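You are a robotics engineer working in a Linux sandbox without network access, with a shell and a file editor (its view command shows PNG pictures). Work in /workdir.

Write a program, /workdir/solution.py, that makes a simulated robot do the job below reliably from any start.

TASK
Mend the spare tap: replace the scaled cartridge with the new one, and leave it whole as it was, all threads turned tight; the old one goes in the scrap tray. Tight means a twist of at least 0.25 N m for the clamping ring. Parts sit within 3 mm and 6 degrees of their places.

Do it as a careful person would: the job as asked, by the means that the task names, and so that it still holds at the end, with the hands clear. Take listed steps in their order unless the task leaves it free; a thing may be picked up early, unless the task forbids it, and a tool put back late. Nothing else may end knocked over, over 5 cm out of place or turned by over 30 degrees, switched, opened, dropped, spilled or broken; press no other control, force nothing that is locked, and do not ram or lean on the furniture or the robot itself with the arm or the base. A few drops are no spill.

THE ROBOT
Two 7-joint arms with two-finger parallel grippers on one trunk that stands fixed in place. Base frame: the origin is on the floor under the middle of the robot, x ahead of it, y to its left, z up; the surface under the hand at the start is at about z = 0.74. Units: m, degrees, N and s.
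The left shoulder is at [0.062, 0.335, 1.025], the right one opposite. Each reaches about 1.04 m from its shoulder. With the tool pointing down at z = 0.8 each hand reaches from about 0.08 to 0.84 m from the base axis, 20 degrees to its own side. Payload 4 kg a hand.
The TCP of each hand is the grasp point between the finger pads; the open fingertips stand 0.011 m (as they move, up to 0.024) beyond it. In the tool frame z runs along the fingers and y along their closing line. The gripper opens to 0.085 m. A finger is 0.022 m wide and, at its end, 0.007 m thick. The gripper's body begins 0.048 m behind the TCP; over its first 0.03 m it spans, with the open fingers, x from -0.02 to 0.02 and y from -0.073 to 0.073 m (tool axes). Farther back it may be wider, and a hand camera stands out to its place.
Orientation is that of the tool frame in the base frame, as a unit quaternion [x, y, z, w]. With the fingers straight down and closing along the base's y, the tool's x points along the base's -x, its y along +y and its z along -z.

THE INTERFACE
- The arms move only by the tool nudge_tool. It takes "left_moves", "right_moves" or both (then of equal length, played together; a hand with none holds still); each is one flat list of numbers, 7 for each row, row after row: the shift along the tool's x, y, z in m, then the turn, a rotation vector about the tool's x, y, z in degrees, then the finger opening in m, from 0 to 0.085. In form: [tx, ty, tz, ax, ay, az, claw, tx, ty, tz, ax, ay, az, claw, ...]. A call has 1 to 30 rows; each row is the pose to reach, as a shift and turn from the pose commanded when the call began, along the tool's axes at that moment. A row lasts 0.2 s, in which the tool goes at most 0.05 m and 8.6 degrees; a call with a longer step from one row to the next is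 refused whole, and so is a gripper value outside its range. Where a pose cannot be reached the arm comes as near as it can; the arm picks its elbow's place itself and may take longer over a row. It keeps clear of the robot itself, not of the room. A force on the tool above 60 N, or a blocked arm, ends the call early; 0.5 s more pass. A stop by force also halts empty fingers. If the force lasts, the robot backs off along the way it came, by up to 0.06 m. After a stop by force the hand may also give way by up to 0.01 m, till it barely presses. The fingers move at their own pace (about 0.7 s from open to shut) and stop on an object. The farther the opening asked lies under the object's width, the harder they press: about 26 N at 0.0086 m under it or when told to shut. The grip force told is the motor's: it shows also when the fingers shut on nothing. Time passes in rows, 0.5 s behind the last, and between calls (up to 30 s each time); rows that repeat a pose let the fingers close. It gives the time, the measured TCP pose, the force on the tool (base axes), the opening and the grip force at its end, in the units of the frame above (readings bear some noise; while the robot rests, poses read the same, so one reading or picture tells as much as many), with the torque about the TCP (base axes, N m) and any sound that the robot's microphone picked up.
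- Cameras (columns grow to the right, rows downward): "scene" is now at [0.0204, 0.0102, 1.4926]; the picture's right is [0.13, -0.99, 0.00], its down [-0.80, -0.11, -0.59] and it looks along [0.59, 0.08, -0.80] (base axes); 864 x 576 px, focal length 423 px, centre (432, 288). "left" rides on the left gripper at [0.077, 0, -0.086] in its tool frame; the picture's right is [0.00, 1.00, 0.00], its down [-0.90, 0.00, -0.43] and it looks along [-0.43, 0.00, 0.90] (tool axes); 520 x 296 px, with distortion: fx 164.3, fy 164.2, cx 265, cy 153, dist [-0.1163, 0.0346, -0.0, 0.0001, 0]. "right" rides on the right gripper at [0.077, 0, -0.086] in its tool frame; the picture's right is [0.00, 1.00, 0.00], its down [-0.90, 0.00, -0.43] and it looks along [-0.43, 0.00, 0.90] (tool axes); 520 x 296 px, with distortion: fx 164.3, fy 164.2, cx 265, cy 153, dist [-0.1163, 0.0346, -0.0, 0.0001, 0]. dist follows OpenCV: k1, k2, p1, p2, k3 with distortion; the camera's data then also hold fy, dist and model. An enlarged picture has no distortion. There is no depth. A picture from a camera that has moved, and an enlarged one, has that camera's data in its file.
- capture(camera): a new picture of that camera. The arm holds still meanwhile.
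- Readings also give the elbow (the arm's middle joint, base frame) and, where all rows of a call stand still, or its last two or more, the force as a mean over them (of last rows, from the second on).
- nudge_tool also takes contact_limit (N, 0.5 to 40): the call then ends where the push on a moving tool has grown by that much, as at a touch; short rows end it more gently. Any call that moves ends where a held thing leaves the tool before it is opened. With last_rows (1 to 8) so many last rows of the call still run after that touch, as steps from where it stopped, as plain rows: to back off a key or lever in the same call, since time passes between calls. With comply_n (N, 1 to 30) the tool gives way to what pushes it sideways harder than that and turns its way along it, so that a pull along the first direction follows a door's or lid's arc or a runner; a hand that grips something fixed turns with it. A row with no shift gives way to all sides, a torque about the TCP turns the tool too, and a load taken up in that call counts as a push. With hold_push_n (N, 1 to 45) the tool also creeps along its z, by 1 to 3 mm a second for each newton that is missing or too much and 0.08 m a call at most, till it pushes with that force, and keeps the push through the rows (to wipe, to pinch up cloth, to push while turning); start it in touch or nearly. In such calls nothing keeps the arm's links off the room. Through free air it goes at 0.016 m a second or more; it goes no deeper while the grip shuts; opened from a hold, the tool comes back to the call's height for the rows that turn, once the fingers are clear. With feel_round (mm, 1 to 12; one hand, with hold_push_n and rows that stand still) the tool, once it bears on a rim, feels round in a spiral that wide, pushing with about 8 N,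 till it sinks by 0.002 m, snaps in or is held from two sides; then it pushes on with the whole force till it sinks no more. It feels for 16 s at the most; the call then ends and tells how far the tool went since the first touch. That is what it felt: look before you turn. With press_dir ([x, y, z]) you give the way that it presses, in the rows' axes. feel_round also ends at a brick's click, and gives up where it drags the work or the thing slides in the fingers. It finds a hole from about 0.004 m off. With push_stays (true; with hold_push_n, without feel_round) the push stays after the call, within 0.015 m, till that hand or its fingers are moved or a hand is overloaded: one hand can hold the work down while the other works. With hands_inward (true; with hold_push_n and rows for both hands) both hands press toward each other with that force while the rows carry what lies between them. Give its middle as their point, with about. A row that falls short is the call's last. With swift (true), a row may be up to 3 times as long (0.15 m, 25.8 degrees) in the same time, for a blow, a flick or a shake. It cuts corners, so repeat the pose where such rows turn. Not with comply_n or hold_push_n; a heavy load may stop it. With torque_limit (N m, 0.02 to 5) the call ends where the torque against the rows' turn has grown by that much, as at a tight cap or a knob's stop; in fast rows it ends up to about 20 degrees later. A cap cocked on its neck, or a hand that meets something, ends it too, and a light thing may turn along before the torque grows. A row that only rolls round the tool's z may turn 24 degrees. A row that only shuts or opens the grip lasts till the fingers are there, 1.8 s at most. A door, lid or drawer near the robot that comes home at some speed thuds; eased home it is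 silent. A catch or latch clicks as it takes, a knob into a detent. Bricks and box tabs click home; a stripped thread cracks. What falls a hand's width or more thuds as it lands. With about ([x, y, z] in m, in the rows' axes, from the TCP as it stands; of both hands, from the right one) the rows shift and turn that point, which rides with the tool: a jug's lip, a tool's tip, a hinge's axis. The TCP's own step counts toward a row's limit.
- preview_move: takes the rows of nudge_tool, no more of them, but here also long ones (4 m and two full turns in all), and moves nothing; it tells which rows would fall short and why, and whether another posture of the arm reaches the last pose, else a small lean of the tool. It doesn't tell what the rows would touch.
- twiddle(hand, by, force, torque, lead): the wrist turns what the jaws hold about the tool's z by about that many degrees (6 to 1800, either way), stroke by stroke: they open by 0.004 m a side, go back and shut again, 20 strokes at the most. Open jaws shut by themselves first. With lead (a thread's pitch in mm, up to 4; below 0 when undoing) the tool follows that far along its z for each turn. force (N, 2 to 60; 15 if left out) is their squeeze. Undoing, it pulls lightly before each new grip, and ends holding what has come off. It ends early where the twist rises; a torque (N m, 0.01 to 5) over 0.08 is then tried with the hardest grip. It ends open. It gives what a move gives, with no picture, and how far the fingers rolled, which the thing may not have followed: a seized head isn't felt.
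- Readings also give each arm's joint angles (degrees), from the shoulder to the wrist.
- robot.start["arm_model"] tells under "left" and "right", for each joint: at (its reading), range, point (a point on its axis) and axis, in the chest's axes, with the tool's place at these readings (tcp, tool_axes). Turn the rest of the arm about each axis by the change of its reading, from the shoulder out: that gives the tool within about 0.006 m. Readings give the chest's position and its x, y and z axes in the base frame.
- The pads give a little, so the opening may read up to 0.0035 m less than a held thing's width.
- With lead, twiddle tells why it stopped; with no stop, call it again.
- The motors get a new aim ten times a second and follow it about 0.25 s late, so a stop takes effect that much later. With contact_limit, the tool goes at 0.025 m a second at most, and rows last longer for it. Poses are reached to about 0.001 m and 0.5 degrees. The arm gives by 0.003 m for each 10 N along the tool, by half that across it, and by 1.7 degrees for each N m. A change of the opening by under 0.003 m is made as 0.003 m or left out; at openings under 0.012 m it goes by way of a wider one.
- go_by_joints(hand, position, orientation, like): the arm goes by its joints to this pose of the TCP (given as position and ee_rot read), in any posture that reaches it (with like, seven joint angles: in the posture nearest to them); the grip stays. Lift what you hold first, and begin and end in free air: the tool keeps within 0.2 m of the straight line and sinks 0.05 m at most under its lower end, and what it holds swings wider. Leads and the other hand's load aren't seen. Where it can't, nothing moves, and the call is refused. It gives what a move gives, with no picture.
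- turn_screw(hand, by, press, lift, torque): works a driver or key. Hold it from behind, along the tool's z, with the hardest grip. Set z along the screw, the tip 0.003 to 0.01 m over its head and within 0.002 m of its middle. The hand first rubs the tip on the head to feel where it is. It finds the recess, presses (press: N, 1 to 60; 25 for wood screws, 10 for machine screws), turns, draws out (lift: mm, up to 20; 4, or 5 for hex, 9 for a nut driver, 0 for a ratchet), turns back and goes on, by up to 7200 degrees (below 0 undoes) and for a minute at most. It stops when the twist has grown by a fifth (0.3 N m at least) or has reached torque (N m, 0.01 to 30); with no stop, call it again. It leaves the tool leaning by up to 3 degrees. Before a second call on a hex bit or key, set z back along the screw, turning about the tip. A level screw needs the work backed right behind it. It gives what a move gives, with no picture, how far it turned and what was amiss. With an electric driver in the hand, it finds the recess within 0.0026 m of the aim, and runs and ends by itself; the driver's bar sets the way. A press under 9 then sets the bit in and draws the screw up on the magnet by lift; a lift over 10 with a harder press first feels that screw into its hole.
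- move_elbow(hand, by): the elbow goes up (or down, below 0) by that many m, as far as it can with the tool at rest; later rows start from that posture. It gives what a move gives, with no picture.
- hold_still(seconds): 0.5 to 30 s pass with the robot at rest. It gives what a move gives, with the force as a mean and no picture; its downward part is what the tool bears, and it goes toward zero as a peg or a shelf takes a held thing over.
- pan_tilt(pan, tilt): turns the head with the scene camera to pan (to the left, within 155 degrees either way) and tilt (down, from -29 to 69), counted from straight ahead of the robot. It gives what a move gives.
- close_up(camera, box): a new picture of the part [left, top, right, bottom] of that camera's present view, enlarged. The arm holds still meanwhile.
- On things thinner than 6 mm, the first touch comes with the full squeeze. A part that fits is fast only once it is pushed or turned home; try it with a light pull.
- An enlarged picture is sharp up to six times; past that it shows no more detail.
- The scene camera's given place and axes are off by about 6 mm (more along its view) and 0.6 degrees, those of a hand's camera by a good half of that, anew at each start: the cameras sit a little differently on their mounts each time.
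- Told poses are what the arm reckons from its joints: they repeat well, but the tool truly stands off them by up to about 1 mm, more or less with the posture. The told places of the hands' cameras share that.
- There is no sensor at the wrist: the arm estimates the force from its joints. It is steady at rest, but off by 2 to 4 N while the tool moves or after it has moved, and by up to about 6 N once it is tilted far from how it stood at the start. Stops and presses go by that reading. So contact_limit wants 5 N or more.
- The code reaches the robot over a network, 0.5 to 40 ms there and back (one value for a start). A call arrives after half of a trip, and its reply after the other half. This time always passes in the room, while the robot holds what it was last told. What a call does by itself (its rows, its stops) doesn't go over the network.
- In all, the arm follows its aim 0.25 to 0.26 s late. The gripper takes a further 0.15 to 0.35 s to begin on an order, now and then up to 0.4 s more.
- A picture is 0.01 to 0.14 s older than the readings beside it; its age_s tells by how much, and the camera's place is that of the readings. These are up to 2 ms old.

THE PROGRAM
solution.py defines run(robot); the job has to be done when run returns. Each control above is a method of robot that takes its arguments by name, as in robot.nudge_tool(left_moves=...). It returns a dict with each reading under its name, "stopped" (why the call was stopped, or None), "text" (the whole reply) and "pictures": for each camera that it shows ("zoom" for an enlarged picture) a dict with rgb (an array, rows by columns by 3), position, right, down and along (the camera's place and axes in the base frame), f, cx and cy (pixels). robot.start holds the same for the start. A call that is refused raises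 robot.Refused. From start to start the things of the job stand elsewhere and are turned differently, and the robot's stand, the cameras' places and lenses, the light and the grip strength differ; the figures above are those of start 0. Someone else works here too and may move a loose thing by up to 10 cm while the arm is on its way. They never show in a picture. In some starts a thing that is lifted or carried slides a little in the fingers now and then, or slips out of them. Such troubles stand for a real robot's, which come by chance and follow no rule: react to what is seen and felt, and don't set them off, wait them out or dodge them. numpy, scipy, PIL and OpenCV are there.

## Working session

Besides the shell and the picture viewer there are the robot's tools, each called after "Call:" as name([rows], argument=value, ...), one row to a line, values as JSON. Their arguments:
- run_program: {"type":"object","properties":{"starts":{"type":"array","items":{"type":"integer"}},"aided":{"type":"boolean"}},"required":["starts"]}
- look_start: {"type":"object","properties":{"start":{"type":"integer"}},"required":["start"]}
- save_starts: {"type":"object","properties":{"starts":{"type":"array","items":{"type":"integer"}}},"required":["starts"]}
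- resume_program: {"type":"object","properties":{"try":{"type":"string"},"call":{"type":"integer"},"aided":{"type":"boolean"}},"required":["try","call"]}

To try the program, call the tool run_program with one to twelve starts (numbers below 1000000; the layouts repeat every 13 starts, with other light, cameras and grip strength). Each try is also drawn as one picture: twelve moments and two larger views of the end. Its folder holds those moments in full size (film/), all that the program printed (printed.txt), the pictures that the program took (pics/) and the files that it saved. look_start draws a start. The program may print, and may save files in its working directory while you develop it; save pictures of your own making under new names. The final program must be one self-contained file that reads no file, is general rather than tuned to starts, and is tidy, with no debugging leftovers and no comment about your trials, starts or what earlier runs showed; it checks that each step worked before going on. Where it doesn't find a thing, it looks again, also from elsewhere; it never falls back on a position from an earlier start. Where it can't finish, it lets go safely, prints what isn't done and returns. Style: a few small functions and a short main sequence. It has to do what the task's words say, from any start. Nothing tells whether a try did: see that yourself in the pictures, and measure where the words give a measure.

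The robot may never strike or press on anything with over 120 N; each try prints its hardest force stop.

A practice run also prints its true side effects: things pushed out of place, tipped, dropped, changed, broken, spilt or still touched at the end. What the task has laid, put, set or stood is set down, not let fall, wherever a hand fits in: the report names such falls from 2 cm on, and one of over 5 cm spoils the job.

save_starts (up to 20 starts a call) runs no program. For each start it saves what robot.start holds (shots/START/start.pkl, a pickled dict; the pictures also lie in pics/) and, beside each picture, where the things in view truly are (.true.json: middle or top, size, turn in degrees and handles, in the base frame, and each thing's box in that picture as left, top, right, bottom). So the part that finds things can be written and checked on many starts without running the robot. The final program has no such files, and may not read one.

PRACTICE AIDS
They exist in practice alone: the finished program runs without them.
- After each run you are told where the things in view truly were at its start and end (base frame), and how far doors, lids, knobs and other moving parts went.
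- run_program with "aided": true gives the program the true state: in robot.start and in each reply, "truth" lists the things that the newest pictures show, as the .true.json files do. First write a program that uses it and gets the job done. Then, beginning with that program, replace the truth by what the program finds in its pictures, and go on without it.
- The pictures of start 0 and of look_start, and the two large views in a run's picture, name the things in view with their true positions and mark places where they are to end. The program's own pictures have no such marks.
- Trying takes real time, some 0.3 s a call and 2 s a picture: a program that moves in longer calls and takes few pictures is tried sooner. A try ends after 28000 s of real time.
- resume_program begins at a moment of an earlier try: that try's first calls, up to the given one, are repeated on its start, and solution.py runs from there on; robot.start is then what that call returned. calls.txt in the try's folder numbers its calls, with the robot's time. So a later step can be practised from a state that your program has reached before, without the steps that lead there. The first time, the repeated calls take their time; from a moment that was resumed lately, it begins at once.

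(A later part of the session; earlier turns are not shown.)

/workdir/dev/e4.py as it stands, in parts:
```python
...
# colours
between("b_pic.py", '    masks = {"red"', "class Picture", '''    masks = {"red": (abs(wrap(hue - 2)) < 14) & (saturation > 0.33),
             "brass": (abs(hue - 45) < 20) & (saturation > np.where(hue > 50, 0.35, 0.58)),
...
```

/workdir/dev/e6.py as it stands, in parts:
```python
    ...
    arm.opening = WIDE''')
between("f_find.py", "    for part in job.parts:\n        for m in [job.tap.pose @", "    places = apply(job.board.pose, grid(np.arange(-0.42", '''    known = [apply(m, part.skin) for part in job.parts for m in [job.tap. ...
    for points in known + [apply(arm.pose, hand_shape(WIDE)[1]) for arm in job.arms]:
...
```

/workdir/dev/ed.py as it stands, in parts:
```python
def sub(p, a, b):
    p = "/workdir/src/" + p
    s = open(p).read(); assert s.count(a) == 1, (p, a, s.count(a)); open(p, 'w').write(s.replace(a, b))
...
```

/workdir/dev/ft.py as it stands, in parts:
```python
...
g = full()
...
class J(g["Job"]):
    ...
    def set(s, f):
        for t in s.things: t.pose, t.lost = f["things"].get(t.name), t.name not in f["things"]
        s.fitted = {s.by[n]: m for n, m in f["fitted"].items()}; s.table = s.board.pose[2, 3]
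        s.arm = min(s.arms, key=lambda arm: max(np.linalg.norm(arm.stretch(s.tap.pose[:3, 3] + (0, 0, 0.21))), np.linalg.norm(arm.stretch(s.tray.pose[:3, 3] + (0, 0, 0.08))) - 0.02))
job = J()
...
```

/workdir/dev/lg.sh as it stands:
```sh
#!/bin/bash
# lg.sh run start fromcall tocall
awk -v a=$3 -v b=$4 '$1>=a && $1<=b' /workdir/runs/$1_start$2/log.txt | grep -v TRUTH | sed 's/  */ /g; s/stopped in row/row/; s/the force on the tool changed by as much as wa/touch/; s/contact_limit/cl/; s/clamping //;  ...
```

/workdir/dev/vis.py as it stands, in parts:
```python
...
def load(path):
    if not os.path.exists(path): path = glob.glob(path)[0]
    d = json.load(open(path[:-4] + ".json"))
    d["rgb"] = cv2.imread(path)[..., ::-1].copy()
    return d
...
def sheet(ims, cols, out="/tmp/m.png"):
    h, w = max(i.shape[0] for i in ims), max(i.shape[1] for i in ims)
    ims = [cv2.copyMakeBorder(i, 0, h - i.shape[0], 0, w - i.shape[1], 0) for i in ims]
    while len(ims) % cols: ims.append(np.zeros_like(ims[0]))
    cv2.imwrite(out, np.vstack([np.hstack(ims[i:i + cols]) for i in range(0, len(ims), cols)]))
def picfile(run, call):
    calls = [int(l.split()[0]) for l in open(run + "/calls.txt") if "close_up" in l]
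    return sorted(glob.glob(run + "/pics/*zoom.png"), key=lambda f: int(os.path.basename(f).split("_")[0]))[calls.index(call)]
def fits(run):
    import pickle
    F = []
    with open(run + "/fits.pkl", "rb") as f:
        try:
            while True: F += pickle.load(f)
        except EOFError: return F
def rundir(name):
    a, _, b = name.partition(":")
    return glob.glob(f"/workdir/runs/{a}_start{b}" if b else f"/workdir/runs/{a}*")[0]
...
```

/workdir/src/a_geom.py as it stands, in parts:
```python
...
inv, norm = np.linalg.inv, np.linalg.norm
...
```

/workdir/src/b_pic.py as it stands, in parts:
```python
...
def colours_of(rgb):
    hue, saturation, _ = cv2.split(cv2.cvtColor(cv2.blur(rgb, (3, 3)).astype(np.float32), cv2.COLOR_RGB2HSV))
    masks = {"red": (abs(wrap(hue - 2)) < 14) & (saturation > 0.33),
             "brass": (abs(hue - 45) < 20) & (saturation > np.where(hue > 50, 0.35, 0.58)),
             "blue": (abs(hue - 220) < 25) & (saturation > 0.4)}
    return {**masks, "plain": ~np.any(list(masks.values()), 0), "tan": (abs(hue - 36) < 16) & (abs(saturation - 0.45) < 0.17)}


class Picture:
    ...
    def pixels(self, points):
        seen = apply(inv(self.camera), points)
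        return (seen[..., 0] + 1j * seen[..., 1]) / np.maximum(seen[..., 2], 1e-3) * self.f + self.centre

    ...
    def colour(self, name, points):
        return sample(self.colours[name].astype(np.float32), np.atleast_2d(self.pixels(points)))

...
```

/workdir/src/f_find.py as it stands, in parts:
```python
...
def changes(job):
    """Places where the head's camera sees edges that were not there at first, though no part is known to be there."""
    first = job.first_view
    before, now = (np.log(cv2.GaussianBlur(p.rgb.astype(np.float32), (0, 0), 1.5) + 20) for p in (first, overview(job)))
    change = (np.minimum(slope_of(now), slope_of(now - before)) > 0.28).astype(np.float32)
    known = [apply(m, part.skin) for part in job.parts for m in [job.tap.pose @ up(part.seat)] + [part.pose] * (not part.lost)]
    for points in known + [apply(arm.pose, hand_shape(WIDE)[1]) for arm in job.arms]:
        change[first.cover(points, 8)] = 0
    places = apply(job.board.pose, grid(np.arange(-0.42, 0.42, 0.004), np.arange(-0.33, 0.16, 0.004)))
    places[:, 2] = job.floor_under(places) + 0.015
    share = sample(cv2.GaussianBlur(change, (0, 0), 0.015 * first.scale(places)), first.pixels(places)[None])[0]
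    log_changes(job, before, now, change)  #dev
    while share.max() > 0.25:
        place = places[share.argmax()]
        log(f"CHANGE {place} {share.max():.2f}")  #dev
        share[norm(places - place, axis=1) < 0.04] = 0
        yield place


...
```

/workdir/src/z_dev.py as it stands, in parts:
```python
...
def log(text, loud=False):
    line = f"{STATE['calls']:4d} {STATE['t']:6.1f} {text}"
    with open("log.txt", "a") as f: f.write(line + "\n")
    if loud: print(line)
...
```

View /tmp/m.png

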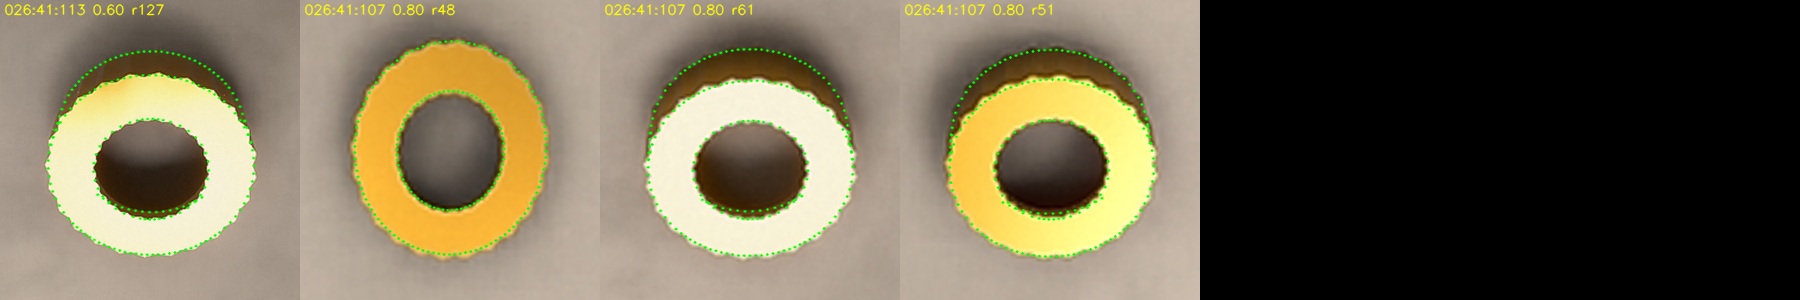

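```bash
cd /workdir/dev; cat vis.py; cat > glare.py <<'EOF'
from ft import *
import glob
rows=[]
for run in sorted(glob.glob("/workdir/runs/02[2-6]_start*")):
    try: F=fits(run)
    except Exception as e: continue
    seen=set()
    for k,f in enumerate(F):
        if f["name"] not in("clamping ring","scaled cartridge","new cartridge") or f["match"]<0.5 or not f.get("truth") or "views" not in f: continue
        part=job.by[f["name"]]
        if np.linalg.norm(g["apply"](f["pose"],part.middle)-f["truth"]["centre"])>0.004: continue
        for call,camera,_,h in f["views"]:
            if call in seen: continue
            seen.add(call)
            sh=load(picfile(run,call-1)); rgb=sh["rgb"]
            P=g["Picture"].__new__(g["Picture"]); P.camera=camera; P.f=sh["f"]; P.centre=complex(sh["cx"]-.5,sh["cy"]-.5); P.colours=g["colours_of"](rgb)
            pts=g["apply"](f["pose"],part.paint)
            s=P.colour(part.colour,pts).mean()
            if s<0.3:
                px=g["sample"](rgb,P.pixels(pts)[None])[0]
                print(run[-11:],k,f["name"][:6],len(f["views"]),"tilt %.0f"%g["tilt_of"](f["pose"]),"share %.2f"%s,np.median(px,0),"max",rgb.max((0,1)))
EOF
OMP_NUM_THREADS=1 timeout 550 python3 glare.py | head -80
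```

```text
import sys, json, glob, os
import numpy as np, cv2
np.set_printoptions(precision=4, suppress=True, linewidth=170)
def lib(*names):
    g = {}
    src = "".join(open(f"/workdir/src/{n}.py").read() for n in names)
    exec(compile(src, "lib", "exec"), g)
    return g
def load(path):
    if not os.path.exists(path): path = glob.glob(path)[0]
    d = json.load(open(path[:-4] + ".json"))
    d["rgb"] = cv2.imread(path)[..., ::-1].copy()
    return d
def draw(g, pic, items, scale=2, edges=False, gain=1.3):
    im = cv2.resize(np.clip(pic.rgb[..., ::-1] * gain, 0, 255).astype(np.uint8), None, fx=scale, fy=scale, interpolation=cv2.INTER_CUBIC)
    if edges:
        e = cv2.resize(np.abs(pic.edges).astype(np.float32), None, fx=scale, fy=scale, interpolation=cv2.INTER_NEAREST)[..., None] * 0.8
        im = (im * (1 - e) + np.array([255, 0, 255]) * e).astype(np.uint8)
    for solids, m in items:
        pts, *_ = pic.outline(solids, m)
        for z in (pic.pixels(pts) + 0.5 + 0.5j) * scale - 0.5 - 0.5j:
            cv2.circle(im, (int(z.real * 16), int(z.imag * 16)), 16, (0, 255, 0), -1, cv2.LINE_AA, 4)
    return im
def sheet(ims, cols, out="/tmp/m.png"):
    h, w = max(i.shape[0] for i in ims), max(i.shape[1] for i in ims)
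    ims = [cv2.copyMakeBorder(i, 0, h - i.shape[0], 0, w - i.shape[1], 0) for i in ims]
    while len(ims) % cols: ims.append(np.zeros_like(ims[0]))
    cv2.imwrite(out, np.vstack([np.hstack(ims[i:i + cols]) for i in range(0, len(ims), cols)]))
def picfile(run, call):
    calls = [int(l.split()[0]) for l in open(run + "/calls.txt") if "close_up" in l]
    return sorted(glob.glob(run + "/pics/*zoom.png"), key=lambda f: int(os.path.basename(f).split("_")[0]))[calls.index(call)]
def fits(run):
    import pickle
    F = []
    with open(run + "/fits.pkl", "rb") as f:
        try:
            while True: F += pickle.load(f)
        except EOFError: return F
def rundir(name):
    a, _, b = name.partition(":")
    return glob.glob(f"/workdir/runs/{a}_start{b}" if b else f"/workdir/runs/{a}*")[0]
def fitpic(g, run, k):
    run = rundir(run)
    f = fits(run)[k]
    p = g["Picture"](load(picfile(run, f["call"] - 1))); p.camera = f["camera"]
    return p, f
def full():
    os.chdir("/tmp"); g = {}; exec(open("/workdir/solution.py").read(), g); return g
025_start42 300 clampi 3 tilt 0 share 0.00 [255. 255. 191.] max [255 255 255]
025_start42 306 clampi 3 tilt 0 share 0.00 [255. 255. 185.] max [255 255 255]
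025_start42 312 clampi 3 tilt 0 share 0.00 [255. 254. 174.] max [255 255 255]
025_start42 318 clampi 3 tilt 0 share 0.18 [232. 231. 154.] max [240 239 240]
025_start42 325 clampi 3 tilt 0 share 0.00 [254.5 255.  176.5] max [255 255 255]
025_start42 331 clampi 3 tilt 0 share 0.00 [255.  255.  175.5] max [255 255 255]
026_start39 185 clampi 1 tilt 132 share 0.25 [0. 0. 0.] max [241 238 232]
026_start41 107 clampi 3 tilt 0 share 0.00 [248. 242. 217.] max [255 248 241]
026_start41 113 clampi 1 tilt 0 share 0.08 [246.5 240.  205.5] max [255 248 225]
026_start41 114 clampi 3 tilt 0 share 0.00 [255. 255. 235.] max [255 255 255]
026_start41 119 clampi 1 tilt 0 share 0.13 [255. 251. 215.] max [255 255 236]
026_start41 120 clampi 3 tilt 0 share 0.00 [255. 255. 230.] max [255 255 255]
026_start41 126 clampi 1 tilt 0 share 0.10 [246.  240.  205.5] max [255 248 228]
026_start41 127 clampi 3 tilt 0 share 0.00 [250. 244. 219.] max [255 250 242]
026_start41 132 clampi 1 tilt 0 share 0.12 [242.  236.  201.5] max [255 244 223]
026_start41 133 clampi 3 tilt 0 share 0.00 [255. 255. 242.] max [255 255 255]
026_start41 138 clampi 1 tilt 0 share 0.10 [255. 253. 217.] max [255 255 240]
026_start41 139 clampi 3 tilt 0 share 0.00 [255. 255. 241.] max [255 255 255]
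026_start41 145 clampi 1 tilt 0 share 0.08 [255. 255. 223.] max [255 255 242]
```

```bash
cd /workdir/dev; cat ed.py; python3 - <<'EOF'
from ed import *
sub("b_pic", 'hue, saturation, _ = cv2.split', 'hue, saturation, value = cv2.split')
sub("b_pic", '''    return {**masks, "plain": ~np.any(list(masks.values()), 0), "tan": (abs(hue - 36) < 16) & (abs(saturation - 0.45) < 0.17)}
''', '''    plain, glare = ~np.any(list(masks.values()), 0), value > 225
    tan = (abs(hue - 36) < 16) & (abs(saturation - 0.45) < 0.17)
    return {**masks, "plain": plain, "tan": tan, "brass": masks["brass"] | glare}
''')
EOF
W=210 ./lg.sh 026 50 80 330 | grep -E "FOUND|MISHAP|DROPPED|READY|set down|FAILED|touch|cl': (8|10)"
```

```text
def sub(p, a, b):
    p = "/workdir/src/" + p
    s = open(p).read(); assert s.count(a) == 1, (p, a, s.count(a)); open(p, 'w').write(s.replace(a, b))
def between(p, a, b, new):
    p = "/workdir/src/" + p
    s = open(p).read(); i = s.index(a); j = s.index(b, i) if b else len(s); open(p, 'w').write(s[:i] + new + s[j:])
 81 147.4 l p=[0.4601 0.0394 0.7641] h=-89.8 tilt=0.3 err=[-0. -0. 0.3] F=[0.0, -1.2, 0.9] Tz=-0.02 w=0.0645 wr=52 q56=3,38 {'cl': 8} 
 87 159.9 DROPPED lever [0.419, 0.049, 0.753] yaw 107.0 tilt 180
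 97 172.4 FOUND lever views 3 at [0.422 0.0576 0.7552] match 0.56 [0.419 0.0498 0.7535] tilt 176 TRUE [0.419, 0.049, 0.753] tilt 180
 102 185.2 l p=[0.4514 0.0535 0.774 ] h=-88.3 tilt=26.0 err=[ 0.9 0.5 -0. ] F=[-0.6, -1.4, 2.1] Tz=-0.05 w=0.064 wr=33 q56=17,68 {'cl': 8} 
 104 189.9 l p=[0.4529 0.0326 0.8146] h=-87.9 tilt=25.9 err=[ 0.3 -0.9 -0.1] F=[-1.0, 0.3, 0.1] Tz=-0.09 w=0.0465 wr=34 q56=16,75 {'cl': 10} 
 107 199.1 l p=[0.4035 0.0069 0.7697] h=-4.4 tilt=61.3 err=[ 0.5 -0.1 9.6] F=[-0.7, -1.0, 2.6] Tz=0.08 w=0.0465 wr=-143 q56=64,63 {'cl': 6} ['row 10 (left hand): touchs asked; the commanded ']
 107 199.1 set down lever high 0.0016
 120 219.7 FOUND lever views 3 at [0.4266 0.0016 0.7552] match 0.53 [ 0.4332 -0.0192 0.7619] tilt 90 TRUE [0.434, -0.019, 0.757] tilt 90
 125 232.3 l p=[0.4126 0.0062 0.7753] h=-158.1 tilt=0.4 err=[ 0.1 -0.2 0.3] F=[-0.1, -0.9, 2.4] Tz=0.03 w=0.0645 wr=111 q56=5,38 {'cl': 8} 
 127 237.0 l p=[0.413 0.0059 0.8198] h=-158.1 tilt=0.3 err=[ 0. -0.3 -0.9] F=[-1.2, -0.6, -0.7] Tz=-0.06 w=0.0455 wr=111 q56=5,45 {'cl': 10} 
 130 243.3 l p=[ 0.4037 -0.022 0.7671] h=-149.8 tilt=45.1 err=[-0.6 0.3 7.7] F=[-1.7, 0.5, 4.0] Tz=-0.22 w=0.0455 wr=42 q56=44,47 {'cl': 6} ['row 10 (left hand): touchs asked; the commanded ']
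 130 243.3 set down lever high -0.0003
 144 264.6 FOUND lever views 3 at [0.5852 0.1393 0.7672] match 0.43 [0.6047 0.1462 0.7699] tilt 90 TRUE [0.449, -0.02, 0.753] tilt 0
 153 299.3 FOUND lever views 3 at [ 0.3988 -0.0147 0.7552] match 0.27 [0.4058 0.0037 0.7531] tilt 0 TRUE [0.449, -0.02, 0.753] tilt 0
 158 312.5 l p=[0.5866 0.1567 0.7862] h=-92.6 tilt=30.1 err=[0.2 0.1 0.6] F=[-0.9, -0.3, 5.1] Tz=0.02 w=0.0645 wr=75 q56=0,103 {'cl': 8} 
 161 316.0 MISHAP the fingers missed the lever
 173 333.7 FOUND lever views 3 at [0.5852 0.1393 0.7672] match 0.42 [0.6045 0.1463 0.7699] tilt 90 TRUE [0.449, -0.02, 0.753] tilt 0
 182 374.9 FOUND lever views 3 at [ 0.3988 -0.0147 0.7552] match 0.27 [0.4122 0.0057 0.7531] tilt 0 TRUE [0.449, -0.02, 0.753] tilt 0
 187 389.4 l p=[0.5868 0.1567 0.7861] h=-93.4 tilt=29.9 err=[ 0.4 -0.1 0.5] F=[-2.2, -0.8, 4.5] Tz=0.02 w=0.0635 wr=76 q56=1,103 {'cl': 8} 
 190 393.4 MISHAP the fingers missed the lever
 202 410.6 FOUND lever views 3 at [0.5411 0.1508 0.7632] match 0.33 [0.5355 0.1813 0.7737] tilt 90 TRUE [0.449, -0.02, 0.753] tilt 0
 211 451.4 FOUND lever views 3 at [0.5812 0.1393 0.7672] match 0.41 [0.5963 0.1465 0.7699] tilt 90 TRUE [0.449, -0.02, 0.753] tilt 0
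 216 488.5 l p=[0.5771 0.1538 0.7862] h=-94.1 tilt=29.8 err=[-0.2 0.2 0.6] F=[-0.9, -2.5, 3.9] Tz=-0.11 w=0.0645 wr=75 q56=4,100 {'cl': 8} 
 219 492.2 MISHAP the fingers missed the lever
 230 509.5 FOUND lever views 3 at [0.5411 0.1468 0.7632] match 0.00 [0.5362 0.1536 0.7651] tilt 0 TRUE [0.449, -0.02, 0.753] tilt 0
 239 550.8 FOUND lever views 3 at [0.5327 0.1868 0.7632] match 0.23 [0.5407 0.1957 0.7531] tilt 180 TRUE [0.449, -0.02, 0.753] tilt 0
 248 591.3 FOUND lever views 3 at [0.5812 0.1393 0.7672] match 0.41 [0.5943 0.1466 0.7699] tilt 90 TRUE [0.449, -0.02, 0.753] tilt 0
 254 619.2 MISHAP the lever is not where it was
 265 636.0 FOUND lever views 3 at [0.5411 0.1508 0.7632] match 0.31 [0.5377 0.1829 0.7691] tilt 90 TRUE [0.449, -0.02, 0.753] tilt 0
 274 671.7 FOUND lever views 3 at [0.5325 0.2028 0.7632] match 0.27 [0.5458 0.1928 0.7531] tilt 0 TRUE [0.449, -0.02, 0.753] tilt 0
 283 707.7 FOUND lever views 3 at [0.5812 0.1393 0.7672] match 0.41 [0.5943 0.1467 0.7699] tilt 90 TRUE [0.449, -0.02, 0.753] tilt 0
 289 735.8 MISHAP the lever is not where it was
 300 752.4 FOUND lever views 3 at [0.5411 0.1508 0.7632] match 0.29 [0.5293 0.18 0.7771] tilt 90 TRUE [0.449, -0.02, 0.753] tilt 0
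 309 792.5 FOUND lever views 3 at [0.5364 0.2148 0.7632] match 0.22 [0.5413 0.1967 0.7531] tilt 180 TRUE [0.449, -0.02, 0.753] tilt 0
 318 832.9 FOUND lever views 3 at [0.5812 0.1393 0.7672] match 0.40 [0.5942 0.1465 0.7699] tilt 90 TRUE [0.449, -0.02, 0.753] tilt 0
 321 867.5 MISHAP the lever is not where it was
 322 867.5 FAILED lever: it went wrong too often; true [0.449, -0.02, 0.753] yaw 101.0 tilt 0Traceback (most recent call last):
  File "<stdin>", line 2, in <module>
  File "/workdir/dev/ed.py", line 3, in sub
    s = open(p).read(); assert s.count(a) == 1, (p, a, s.count(a)); open(p, 'w').write(s.replace(a, b))
        ~~~~^^^
FileNotFoundError: [Errno 2] No such file or directory: '/workdir/src/b_pic'
```

```bash
cd /workdir/dev; python3 - <<'EOF'
from ed import *
sub("b_pic.py", 'hue, saturation, _ = cv2.split', 'hue, saturation, value = cv2.split')
sub("b_pic.py", '''    return {**masks, "plain": ~np.any(list(masks.values()), 0), "tan": (abs(hue - 36) < 16) & (abs(saturation - 0.45) < 0.17)}
''', '''    plain, glare = ~np.any(list(masks.values()), 0), value > 225
    tan = (abs(hue - 36) < 16) & (abs(saturation - 0.45) < 0.17)
    return {**masks, "plain": plain, "tan": tan, "brass": masks["brass"] | glare}
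''')
EOF
python3 build.py; W=200 ./lg.sh 026 50 130 153 | grep -E "CHANGE|FIT"; ls ../runs/026_start50/change*; cat fk.py; python3 - <<'EOF'
import cv2,glob
f=[x for x in glob.glob('/workdir/runs/026_start50/change_13*.jpg')][0]
cv2.imwrite('/tmp/c.png',cv2.imread(f))
EOF
```

```text
1616 lines
 134 250.5 CHANGE [0.5852 0.1393 0.7672] 0.42
 144 264.6 FIT 52 lever match=0.25 col=1.00 p=[0.57 0.1564 0.7522] h=-24.3 tilt=0.0 TRUE [0.449, -0.02, 0.753] yaw 101.0 tilt 0 err=[150.4 166.6 12.1]
 144 264.6 FIT 53 lever match=0.25 col=1.00 p=[0.5698 0.1568 0.7521] h=-24.2 tilt=0.5 TRUE [0.449, -0.02, 0.753] yaw 101.0 tilt 0 err=[150.2 167. 11.9]
 144 264.6 FIT 54 lever match=0.43 col=1.00 p=[0.5737 0.1608 0.7699] h=-3.2 tilt=90.3 TRUE [0.449, -0.02, 0.753] yaw 101.0 tilt 0 err=[155.3 166.9 16.9]
 144 264.6 FIT 55 lever match=0.45 col=1.00 p=[0.5736 0.1614 0.7695] h=-3.6 tilt=86.5 TRUE [0.449, -0.02, 0.753] yaw 101.0 tilt 0 err=[155.2 167.3 17.2]
 144 264.6 FIT 56 lever match=0.41 col=1.00 p=[0.6445 0.1589 0.7699] h=-178.9 tilt=90.3 TRUE [0.449, -0.02, 0.753] yaw 101.0 tilt 0 err=[164.2 166.1 16.9]
 144 264.6 FIT 57 lever match=0.42 col=1.00 p=[0.6452 0.159 0.7685] h=-179.4 tilt=90.7 TRUE [0.449, -0.02, 0.753] yaw 101.0 tilt 0 err=[164.7 166.2 15.3]
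 144 264.6 FIT 58 lever match=0.28 col=0.88 p=[0.6452 0.1442 0.774 ] h=179.2 tilt=180.0 TRUE [0.449, -0.02, 0.753] yaw 101.0 tilt 0 err=[164.5 164.2 8.1]
 144 264.6 FIT 59 lever match=0.32 col=0.96 p=[0.6459 0.1473 0.7767] h=179.2 tilt=169.1 TRUE [0.449, -0.02, 0.753] yaw 101.0 tilt 0 err=[163.8 166.2 11.6]
 144 264.6 FIT 60 lever match=0.38 col=1.00 p=[0.5816 0.1606 0.7905] h=-3.0 tilt=90.0 TRUE [0.449, -0.02, 0.753] yaw 101.0 tilt 0 err=[160.7 166.9 27.2]
 144 264.6 FIT 61 lever match=0.40 col=1.00 p=[0.5743 0.1616 0.7766] h=-4.2 tilt=85.0 TRUE [0.449, -0.02, 0.753] yaw 101.0 tilt 0 err=[155.2 167.3 20.6]
 144 264.6 CHANGE [ 0.3988 -0.0147 0.7552] 0.39
 153 299.3 FIT 62 lever match=0.27 col=1.00 p=[ 0.4155 -0.0265 0.7402] h=107.8 tilt=0.0 TRUE [0.449, -0.02, 0.753] yaw 101.0 tilt 0 err=[-39. 24.2 0.1]
 153 299.3 FIT 63 lever match=0.29 col=1.00 p=[ 0.4154 -0.0261 0.7387] h=107.8 tilt=0.5 TRUE [0.449, -0.02, 0.753] yaw 101.0 tilt 0 err=[-39. 24.7 -1.4]
 153 299.3 FIT 64 lever match=0.14 col=1.00 p=[ 0.3942 -0.0299 0.7619] h=21.9 tilt=90.3 TRUE [0.449, -0.02, 0.753] yaw 101.0 tilt 0 err=[-21. -18.4 8.9]
 153 299.3 FIT 65 lever match=0.11 col=1.00 p=[0.4551 0.03 0.7619] h=-165.1 tilt=90.3 TRUE [0.449, -0.02, 0.753] yaw 101.0 tilt 0 err=[-19.4 30.1 8.9]
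 153 299.3 FIT 66 lever match=0.15 col=1.00 p=[0.3816 0.009 0.766 ] h=0.7 tilt=180.0 TRUE [0.449, -0.02, 0.753] yaw 101.0 tilt 0 err=[-35.6 29. 0.1]
../runs/026_start50/change_111.jpg
../runs/026_start50/change_134.jpg
../runs/026_start50/change_164.jpg
../runs/026_start50/change_17.jpg
../runs/026_start50/change_193.jpg
../runs/026_start50/change_221.jpg
../runs/026_start50/change_256.jpg
../runs/026_start50/change_291.jpg
../runs/026_start50/change_43.jpg
../runs/026_start50/change_66.jpg
../runs/026_start50/change_88.jpg
"""fk.py run:start:call -> index of best fit at that call"""
from ft import *
for a in sys.argv[1:]:
    r, s, c = a.split(":"); run = rundir(f"{r}:{s}")
    L = [l.split() for l in open(run + "/log.txt") if " FIT " in l]
    c0 = max(int(l[0]) for l in L if int(l[0]) <= int(c.rstrip("be")))
    L = [(float(re.search(r"match=([-0-9.]+)", " ".join(l))[1]) * (float(re.search(r"col=([-0-9.]+)", " ".join(l))[1]) > 0.3), l[3]) for l in L if int(l[0]) == c0]
    print(f"{r}:{s}:{max(L)[1]}" + (c[-1] if c[-1] in "be" else ""), end=" ")
```

View /tmp/c.png

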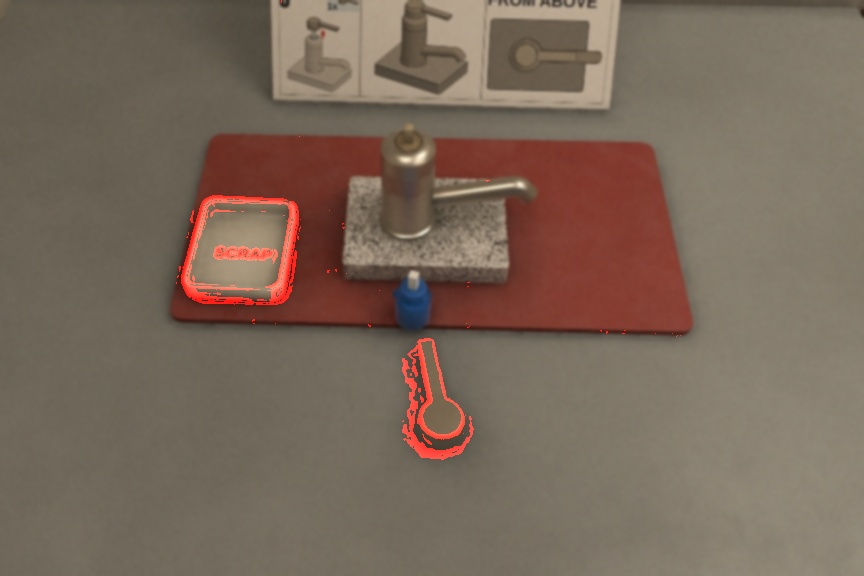

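```bash
cd /workdir/dev; python3 - <<'EOF'
from ed import *
sub("f_find.py", '''        place = places[share.argmax()]
        log(f"CHANGE {place} {share.max():.2f}")  #dev
        share[norm(places - place, axis=1) < 0.04] = 0
''', '''        patch = norm(places - places[share.argmax()], axis=1) < 0.06
        place = np.average(places[patch], 0, share[patch] ** 2)
        log(f"CHANGE {place} {share.max():.2f}")  #dev
        share[norm(places - place, axis=1) < 0.045] = share[share.argmax()] = 0
''')
EOF
W=210 ./lg.sh 026 49 100 175 | grep -E "FOUND|MISHAP|DROPPED|READY|set down|FAILED|CHANGE"; echo;  W=210 ./lg.sh 026 49 400 470 | grep -E "FOUND|MISHAP|DROPPED|READY|set down|FAILED|touch|cl': (8|10)|FIT"
```

```text
 103 203.0 DROPPED lever [0.495, 0.103, 0.766] yaw -120.0 tilt 35
 104 203.0 CHANGE [0.5021 0.0943 0.7628] 0.64
 113 215.4 FOUND lever views 3 at [0.5021 0.0943 0.7628] match 0.35 [0.4965 0.1002 0.764 ] tilt 25 TRUE [0.495, 0.103, 0.766] tilt 35
 113 215.4 CHANGE [0.4701 0.1183 0.7548] 0.56
 122 248.3 FOUND lever views 3 at [0.4701 0.1183 0.7548] match 0.30 [0.4942 0.1036 0.7677] tilt 170 TRUE [0.495, 0.103, 0.766] tilt 35
 122 248.3 CHANGE [0.5381 0.2383 0.7668] 0.49
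 132 267.4 FOUND lever views 3 at [0.5381 0.2383 0.7668] match 0.35 [0.5629 0.2472 0.7695] tilt 90 TRUE [0.495, 0.103, 0.766] tilt 35
 132 267.4 CHANGE [0.5261 0.0623 0.7628] 0.40
 141 300.2 FOUND lever views 3 at [0.5261 0.0623 0.7628] match 0.25 [0.4975 0.0922 0.7821] tilt 130 TRUE [0.495, 0.103, 0.766] tilt 35
 144 335.0 MISHAP the lever is not where it was
 146 339.7 CHANGE [0.5021 0.0943 0.7628] 0.64
 155 352.2 FOUND lever views 3 at [0.5021 0.0943 0.7628] match 0.41 [0.4978 0.1014 0.7661] tilt 35 TRUE [0.495, 0.103, 0.766] tilt 35
 155 352.2 CHANGE [0.4701 0.1183 0.7548] 0.56
 164 391.4 FOUND lever views 3 at [0.4701 0.1183 0.7548] match 0.31 [0.4939 0.1038 0.7686] tilt 168 TRUE [0.495, 0.103, 0.766] tilt 35
 173 420.4 set down lever high 0.0008

 407 859.0 FIT 180 tap match=0.64 col=0.77 p=[0.5936 0.1093 0.7478] h=-89.6 tilt=0.0 TRUE [0.593, 0.076, 0.812] yaw 0.0 tilt 0 err=[ 0.8 0.3 -0.2]
 415 874.1 FIT 181 tap match=0.64 col=0.77 p=[0.5935 0.1093 0.7478] h=-89.7 tilt=0.0 TRUE [0.593, 0.076, 0.812] yaw 0.0 tilt 0 err=[ 0.7 0.3 -0.2]
 422 888.1 FIT 182 tap match=0.63 col=0.76 p=[0.5937 0.1092 0.7478] h=-89.8 tilt=0.0 TRUE [0.593, 0.076, 0.812] yaw 0.0 tilt 0 err=[ 0.8 0.2 -0.2]
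 435 910.2 DROPPED ring [0.459, 0.163, 0.752] yaw 28.0 tilt 169
 445 922.4 FIT 183 ring match=0.28 col=0.93 p=[0.4612 0.1635 0.7398] h=-7.8 tilt=0.0 TRUE [0.459, 0.163, 0.752] yaw 28.0 tilt 169 err=[ 2.2 0.5 -4.7]
 445 922.4 FIT 184 ring match=0.20 col=0.00 p=[0.4796 0.1844 0.7629] h=-175.5 tilt=90.0 TRUE [0.459, 0.163, 0.752] yaw 28.0 tilt 169 err=[28.1 22. 10.9]
 445 922.4 FIT 185 ring match=0.37 col=0.94 p=[0.4602 0.1646 0.7628] h=177.1 tilt=180.0 TRUE [0.459, 0.163, 0.752] yaw 28.0 tilt 169 err=[1.2 1.6 3.3]
 445 922.4 FIT 186 ring match=0.42 col=0.94 p=[0.4593 0.1645 0.7619] h=178.3 tilt=177.8 TRUE [0.459, 0.163, 0.752] yaw 28.0 tilt 169 err=[0.6 1.6 2.4]
 445 922.4 FIT 187 ring match=0.29 col=0.92 p=[0.4647 0.1616 0.7639] h=156.7 tilt=152.0 TRUE [0.459, 0.163, 0.752] yaw 28.0 tilt 169 err=[2.5 0. 5.3]
 445 922.4 FIT 188 ring match=0.35 col=0.93 p=[0.4636 0.1636 0.7606] h=156.2 tilt=163.2 TRUE [0.459, 0.163, 0.752] yaw 28.0 tilt 169 err=[2.5 1.3 1.4]
 445 922.4 FOUND ring views 3 at [0.4701 0.1623 0.7548] match 0.47 [0.4602 0.1646 0.7553] tilt 180 TRUE [0.459, 0.163, 0.752] tilt 169
 449 942.5 FIT 189 ring match=0.37 col=1.00 p=[0.4536 0.1589 0.7628] h=177.0 tilt=180.0 TRUE [0.459, 0.163, 0.752] yaw 28.0 tilt 169 err=[-5.4 -4.1 3.3]
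 449 942.5 FIT 190 ring match=0.55 col=1.00 p=[0.4519 0.1595 0.7645] h=178.0 tilt=172.6 TRUE [0.459, 0.163, 0.752] yaw 28.0 tilt 169 err=[-6.3 -3.9 5. ]
 453 946.3 FIT 191 ring match=0.56 col=1.00 p=[0.4486 0.1581 0.7645] h=-171.9 tilt=172.6 TRUE [0.459, 0.163, 0.752] yaw 28.0 tilt 169 err=[-9.5 -5.2 5. ]
 453 946.3 FIT 192 ring match=0.79 col=1.00 p=[0.4556 0.1603 0.7608] h=-170.0 tilt=169.8 TRUE [0.459, 0.163, 0.752] yaw 28.0 tilt 169 err=[-2.1 -2.8 1.4]
 455 949.8 l p=[0.4349 0.1519 0.787 ] h=-138.1 tilt=35.2 err=[-7.3 -2.7 11.2] F=[-0.6, 0.3, 0.7] Tz=-0.19 w=0.068 wr=40 q56=51,11 {'cl': 8} ['row 8 (left hand): touchs asked; the commanded p']
 457 951.8 MISHAP the fingers missed the ring
 469 969.0 FIT 193 ring match=0.38 col=0.93 p=[0.4633 0.1636 0.7398] h=-3.3 tilt=0.0 TRUE [0.462, 0.162, 0.752] yaw 27.0 tilt 168 err=[ 1.3 1.6 -4.7]
 469 969.0 FIT 194 ring match=0.16 col=0.00 p=[0.4798 0.1903 0.7709] h=-173.0 tilt=90.0 TRUE [0.462, 0.162, 0.752] yaw 27.0 tilt 168 err=[25.2 29.2 18.9]
 469 969.0 FIT 195 ring match=0.38 col=0.91 p=[0.4634 0.1631 0.7628] h=177.5 tilt=180.0 TRUE [0.462, 0.162, 0.752] yaw 27.0 tilt 168 err=[1.4 1.1 3.3]
 469 969.0 FIT 196 ring match=0.41 col=0.92 p=[0.4631 0.1631 0.7624] h=-179.7 tilt=177.7 TRUE [0.462, 0.162, 0.752] yaw 27.0 tilt 168 err=[1. 1.4 2.9]
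 469 969.0 FIT 197 ring match=0.31 col=0.90 p=[0.4676 0.1608 0.7639] h=144.5 tilt=152.0 TRUE [0.462, 0.162, 0.752] yaw 27.0 tilt 168 err=[2.7 0.8 5.3]
 469 969.0 FIT 198 ring match=0.39 col=0.89 p=[0.4662 0.162 0.7603] h=145.4 tilt=164.1 TRUE [0.462, 0.162, 0.752] yaw 27.0 tilt 168 err=[2.5 1.1 1.1]
 469 969.0 FOUND ring views 3 at [0.4701 0.1623 0.7548] match 0.47 [0.4634 0.1631 0.7553] tilt 180 TRUE [0.462, 0.162, 0.752] tilt 168
```

```bash
cd /workdir/dev; W=230 ./lg.sh 026 49 446 565 | grep -E "FOUND|MISHAP|DROPPED|READY|set down|FAILED|touch|cl': (8|10)|elbow|match=0.[5-9]"
```

```text
 447 941.4 l p=[0.4368 0.153 0.8095] h=-152.9 tilt=30.1 err=[0. 0. 0.] F=[-0.8, 0.8, 1.2] Tz=-0.22 w=0.068 wr=55 q56=56,18 {'elbow': 1} ['left hand out of reach, approached as far as the arm can: row 1']
 449 942.5 FIT 190 ring match=0.55 col=1.00 p=[0.4519 0.1595 0.7645] h=178.0 tilt=172.6 TRUE [0.459, 0.163, 0.752] yaw 28.0 tilt 169 err=[-6.3 -3.9 5. ]
 451 945.3 l p=[0.4235 0.1496 0.8087] h=-148.6 tilt=34.8 err=[0. 0. 0.] F=[-0.8, 0.9, 1.2] Tz=-0.09 w=0.068 wr=43 q56=58,0 {'elbow': 1} ['left hand out of reach, approached as far as the arm can: row 1']
 453 946.3 FIT 191 ring match=0.56 col=1.00 p=[0.4486 0.1581 0.7645] h=-171.9 tilt=172.6 TRUE [0.459, 0.163, 0.752] yaw 28.0 tilt 169 err=[-9.5 -5.2 5. ]
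 453 946.3 FIT 192 ring match=0.79 col=1.00 p=[0.4556 0.1603 0.7608] h=-170.0 tilt=169.8 TRUE [0.459, 0.163, 0.752] yaw 28.0 tilt 169 err=[-2.1 -2.8 1.4]
 455 949.8 l p=[0.4349 0.1519 0.787 ] h=-138.1 tilt=35.2 err=[-7.3 -2.7 11.2] F=[-0.6, 0.3, 0.7] Tz=-0.19 w=0.068 wr=40 q56=51,11 {'cl': 8} ['row 8 (left hand): touchs asked; the commanded p']
 457 951.8 MISHAP the fingers missed the ring
 467 968.0 l p=[0.5625 0.1093 0.9748] h=-30.3 tilt=0.1 err=[0. 0. 0.] F=[-1.2, 0.3, 0.6] Tz=-0.19 w=0.0847 wr=18 q56=-16,77 {'elbow': 1} ['left hand out of reach, approached as far as the arm can: row 1']
 469 969.0 FOUND ring views 3 at [0.4701 0.1623 0.7548] match 0.47 [0.4634 0.1631 0.7553] tilt 180 TRUE [0.462, 0.162, 0.752] tilt 168
 471 988.2 l p=[0.4404 0.151 0.8093] h=-152.5 tilt=30.1 err=[0. 0. 0.] F=[-1.1, -1.0, 0.5] Tz=0.09 w=0.068 wr=53 q56=58,19 {'elbow': 1} ['left hand out of reach, approached as far as the arm can: row 1']
 473 989.2 FIT 200 ring match=0.60 col=1.00 p=[0.4549 0.1583 0.7635] h=-178.8 tilt=168.9 TRUE [0.462, 0.162, 0.752] yaw 27.0 tilt 168 err=[-5.7 -4. 4.1]
 475 994.3 l p=[0.4247 0.1465 0.8055] h=-143.4 tilt=38.4 err=[0. 0. 0.] F=[-1.9, 1.6, 0.3] Tz=-0.17 w=0.068 wr=47 q56=46,-1 {'elbow': 1} ['left hand out of reach, approached as far as the arm can: row 1']
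 477 995.3 FIT 201 ring match=0.60 col=1.00 p=[0.4528 0.1574 0.7635] h=-175.9 tilt=168.9 TRUE [0.462, 0.162, 0.752] yaw 27.0 tilt 168 err=[-7.8 -4.9 4.1]
 477 995.3 FIT 202 ring match=0.80 col=1.00 p=[0.4589 0.1595 0.7607] h=-173.5 tilt=168.3 TRUE [0.462, 0.162, 0.752] yaw 27.0 tilt 168 err=[-1.6 -2.5 1.3]
 479 998.4 l p=[0.4358 0.1503 0.7878] h=-140.6 tilt=38.5 err=[-9.6 -4. 13.5] F=[-2.2, 0.6, 0.8] Tz=-0.22 w=0.068 wr=46 q56=45,-1 {'cl': 8} ['row 7 (left hand): touchs asked; the commanded p']
 481 1000.5 MISHAP the fingers missed the ring
 485 1009.5 l p=[0.4315 0.2301 0.9744] h=-59.9 tilt=0.2 err=[0. 0. 0.] F=[-0.4, -0.7, 1.0] Tz=0.07 w=0.0847 wr=53 q56=-7,62 {'elbow': 1} ['left hand out of reach, approached as far as the arm can: row 1']
 493 1018.2 FOUND ring views 3 at [0.4701 0.1623 0.7548] match 0.48 [0.4639 0.1629 0.7553] tilt 180 TRUE [0.462, 0.162, 0.752] tilt 168
 495 1036.7 l p=[0.4412 0.1504 0.809 ] h=-151.6 tilt=30.3 err=[0. 0. 0.] F=[-1.0, -0.2, 0.4] Tz=-0.19 w=0.068 wr=59 q56=50,18 {'elbow': 1} ['left hand out of reach, approached as far as the arm can: row 1']
 497 1037.7 FIT 211 ring match=0.71 col=1.00 p=[0.4589 0.1593 0.7616] h=-176.6 tilt=168.7 TRUE [0.462, 0.162, 0.752] yaw 27.0 tilt 168 err=[-1.6 -2.9 2.3]
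 499 1042.2 l p=[0.4285 0.1456 0.8083] h=-141.2 tilt=39.1 err=[0. 0. 0.] F=[0.0, -0.8, 1.1] Tz=-0.08 w=0.068 wr=8 q56=85,27 {'elbow': 1} ['left hand out of reach, approached as far as the arm can: row 1']
 501 1043.2 FIT 212 ring match=0.75 col=0.98 p=[0.4586 0.1588 0.7616] h=-173.1 tilt=168.7 TRUE [0.462, 0.162, 0.752] yaw 27.0 tilt 168 err=[-2. -3.3 2.3]
 501 1043.2 FIT 213 ring match=0.81 col=0.99 p=[0.4602 0.1597 0.7606] h=-172.2 tilt=167.9 TRUE [0.462, 0.162, 0.752] yaw 27.0 tilt 168 err=[-0.2 -2.3 1.3]
 503 1046.1 l p=[0.4411 0.1503 0.7866] h=-138.3 tilt=39.2 err=[-10.2 -4.9 14.2] F=[-1.7, 0.6, 1.8] Tz=-0.14 w=0.068 wr=8 q56=84,26 {'cl': 8} ['row 6 (left hand): touchs asked; the commanded p']
 505 1048.1 MISHAP the fingers missed the ring
 516 1064.0 FOUND ring views 3 at [0.4701 0.1623 0.7548] match 0.51 [0.4644 0.1628 0.7553] tilt 180 TRUE [0.463, 0.161, 0.752] tilt 168
 518 1082.3 l p=[0.4421 0.1495 0.8091] h=-150.8 tilt=30.0 err=[0. 0. 0.] F=[-0.6, 0.8, 0.1] Tz=-0.12 w=0.068 wr=59 q56=50,20 {'elbow': 1} ['left hand out of reach, approached as far as the arm can: row 1']
 520 1083.3 FIT 221 ring match=0.70 col=1.00 p=[0.4599 0.159 0.7618] h=-174.6 tilt=168.4 TRUE [0.463, 0.161, 0.752] yaw 26.0 tilt 168 err=[-1.6 -2.2 2.5]
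 522 1086.5 l p=[0.4429 0.1507 0.7868] h=-139.2 tilt=39.6 err=[-9.6 -4.9 14.2] F=[-1.7, 1.2, 0.5] Tz=-0.18 w=0.068 wr=42 q56=47,1 {'cl': 8} ['row 7 (left hand): touchs asked; the commanded p']
 524 1088.5 MISHAP the fingers missed the ring
 528 1098.0 l p=[0.4349 0.2297 0.9739] h=-60.1 tilt=0.1 err=[0. 0. 0.] F=[-2.0, -1.0, 0.6] Tz=-0.18 w=0.0847 wr=48 q56=-3,62 {'elbow': 1} ['left hand out of reach, approached as far as the arm can: row 1']
 536 1106.7 FOUND ring views 3 at [0.4741 0.1623 0.7548] match 0.48 [0.4677 0.1624 0.7553] tilt 180 TRUE [0.466, 0.161, 0.753] tilt 167
 539 1126.1 FIT 231 ring match=0.51 col=1.00 p=[0.4642 0.1587 0.7617] h=-178.7 tilt=174.2 TRUE [0.466, 0.161, 0.753] yaw 26.0 tilt 167 err=[-1. -2.3 1.2]
 541 1129.3 l p=[0.4487 0.1511 0.7869] h=-147.0 tilt=35.2 err=[-9. -4.2 13.9] F=[-1.0, 1.2, 0.4] Tz=-0.04 w=0.068 wr=34 q56=67,14 {'cl': 8} ['row 7 (left hand): touchs asked; the commanded p']
 543 1131.5 MISHAP the fingers missed the ring
 554 1147.5 FOUND ring views 3 at [0.4741 0.1623 0.7548] match 0.51 [0.4679 0.1624 0.7553] tilt 180 TRUE [0.467, 0.16, 0.753] tilt 166
 556 1168.3 l p=[0.4451 0.1504 0.8091] h=-152.1 tilt=30.0 err=[0. 0. 0.] F=[-1.0, 0.4, 1.2] Tz=-0.13 w=0.068 wr=50 q56=62,23 {'elbow': 1} ['left hand out of reach, approached as far as the arm can: row 1']
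 558 1169.3 FIT 241 ring match=0.50 col=1.00 p=[0.465 0.1582 0.7618] h=178.5 tilt=174.9 TRUE [0.467, 0.16, 0.753] yaw 25.0 tilt 166 err=[-1.4 -1.7 1.4]
 560 1172.4 l p=[0.4495 0.1501 0.7871] h=-150.6 tilt=35.1 err=[-8.9 -4.9 13.9] F=[-1.3, 1.0, 1.3] Tz=-0.15 w=0.068 wr=32 q56=72,16 {'cl': 8} ['row 7 (left hand): touchs asked; the commanded p']
 562 1174.6 MISHAP the fingers missed the ring
 563 1174.6 FAILED ring: it went wrong too often; true [0.468, 0.16, 0.753] yaw 25.0 tilt 166
```

```bash
cd /workdir/dev; cat > sc.py <<'EOF'
"""sc.py run:start:call : the picture taken at or before that call, plus truth"""
from vis import *
ims=[]
for a in sys.argv[1:]:
    r,s,c=a.split(":"); run=rundir(f"{r}:{s}")
    calls=[int(l.split()[0]) for l in open(run+"/calls.txt") if "close_up" in l]
    c0=max(x for x in calls if x<=int(c)); ims.append(cv2.imread(picfile(run,c0)))
    F=[f for f in fits(run) if f["call"]<=int(c)+1 and "all" in f]
    print(c0,{n:(t.get("centre"),t.get("yaw"),t.get("tilt")) for n,t in F[-1]["all"].items()})
sheet(ims,min(3,len(ims)))
EOF
python3 sc.py 026:49:436 026:49:444 026:49:453; sed -n 450,458p ../runs/026_start49/calls.txt | cut -c1-300
```

```text
436 {'new cartridge': ([0.491, 0.001, 0.783], -35.0, 0), 'clamping ring': ([0.593, 0.11, 0.878], -121.0, 0), 'domed shroud': ([0.411, 0.172, 0.753], -43.0, 0), 'mixer lever': ([0.412, 0.05, 0.753], 0.0, 0), 'scaled cartridge': ([0.593, 0.108, 0.875], 0.0, 0), 'tap scrap': (None, -93.0, None), 'spare tap': ([0.593, 0.076, 0.812], 0.0, 0), 'red work board': ([0.613, 0.085, 0.744], -90.0, 0), 'scrap tray': ([0.559, 0.285, 0.76], -93.0, 0), 'spare tap leaflet': ([0.898, 0.16, 0.873], -90.0, 0)}
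442 {'new cartridge': ([0.491, 0.001, 0.783], -35.0, 0), 'clamping ring': ([0.593, 0.11, 0.878], -121.0, 0), 'domed shroud': ([0.411, 0.172, 0.753], -43.0, 0), 'mixer lever': ([0.412, 0.05, 0.753], 0.0, 0), 'scaled cartridge': ([0.593, 0.108, 0.875], 0.0, 0), 'tap scrap': (None, -93.0, None), 'spare tap': ([0.593, 0.076, 0.812], 0.0, 0), 'red work board': ([0.613, 0.085, 0.744], -90.0, 0), 'scrap tray': ([0.559, 0.285, 0.76], -93.0, 0), 'spare tap leaflet': ([0.898, 0.16, 0.873], -90.0, 0)}
453 {'new cartridge': ([0.491, 0.001, 0.783], -35.0, 0), 'clamping ring': ([0.459, 0.163, 0.752], 28.0, 169), 'domed shroud': ([0.408, 0.173, 0.753], -42.0, 0), 'mixer lever': ([0.412, 0.05, 0.753], 0.0, 0), 'scaled cartridge': ([0.593, 0.108, 0.875], 0.0, 0), 'tap scrap': (None, -93.0, None), 'spare tap': ([0.593, 0.076, 0.812], 0.0, 0), 'scrap tray': ([0.559, 0.285, 0.76], -93.0, 0), 'red work board': ([0.613, 0.085, 0.744], -90.0, 0)}
450 944.5 s nudge_tool
451 945.3 s move_elbow
452 946.3 s hold_still
453 946.3 s close_up
454 947.7 s nudge_tool
455 949.8 s nudge_tool
456 950.9 s nudge_tool
457 951.8 s nudge_tool
458 955.9 s nudge_tool
```

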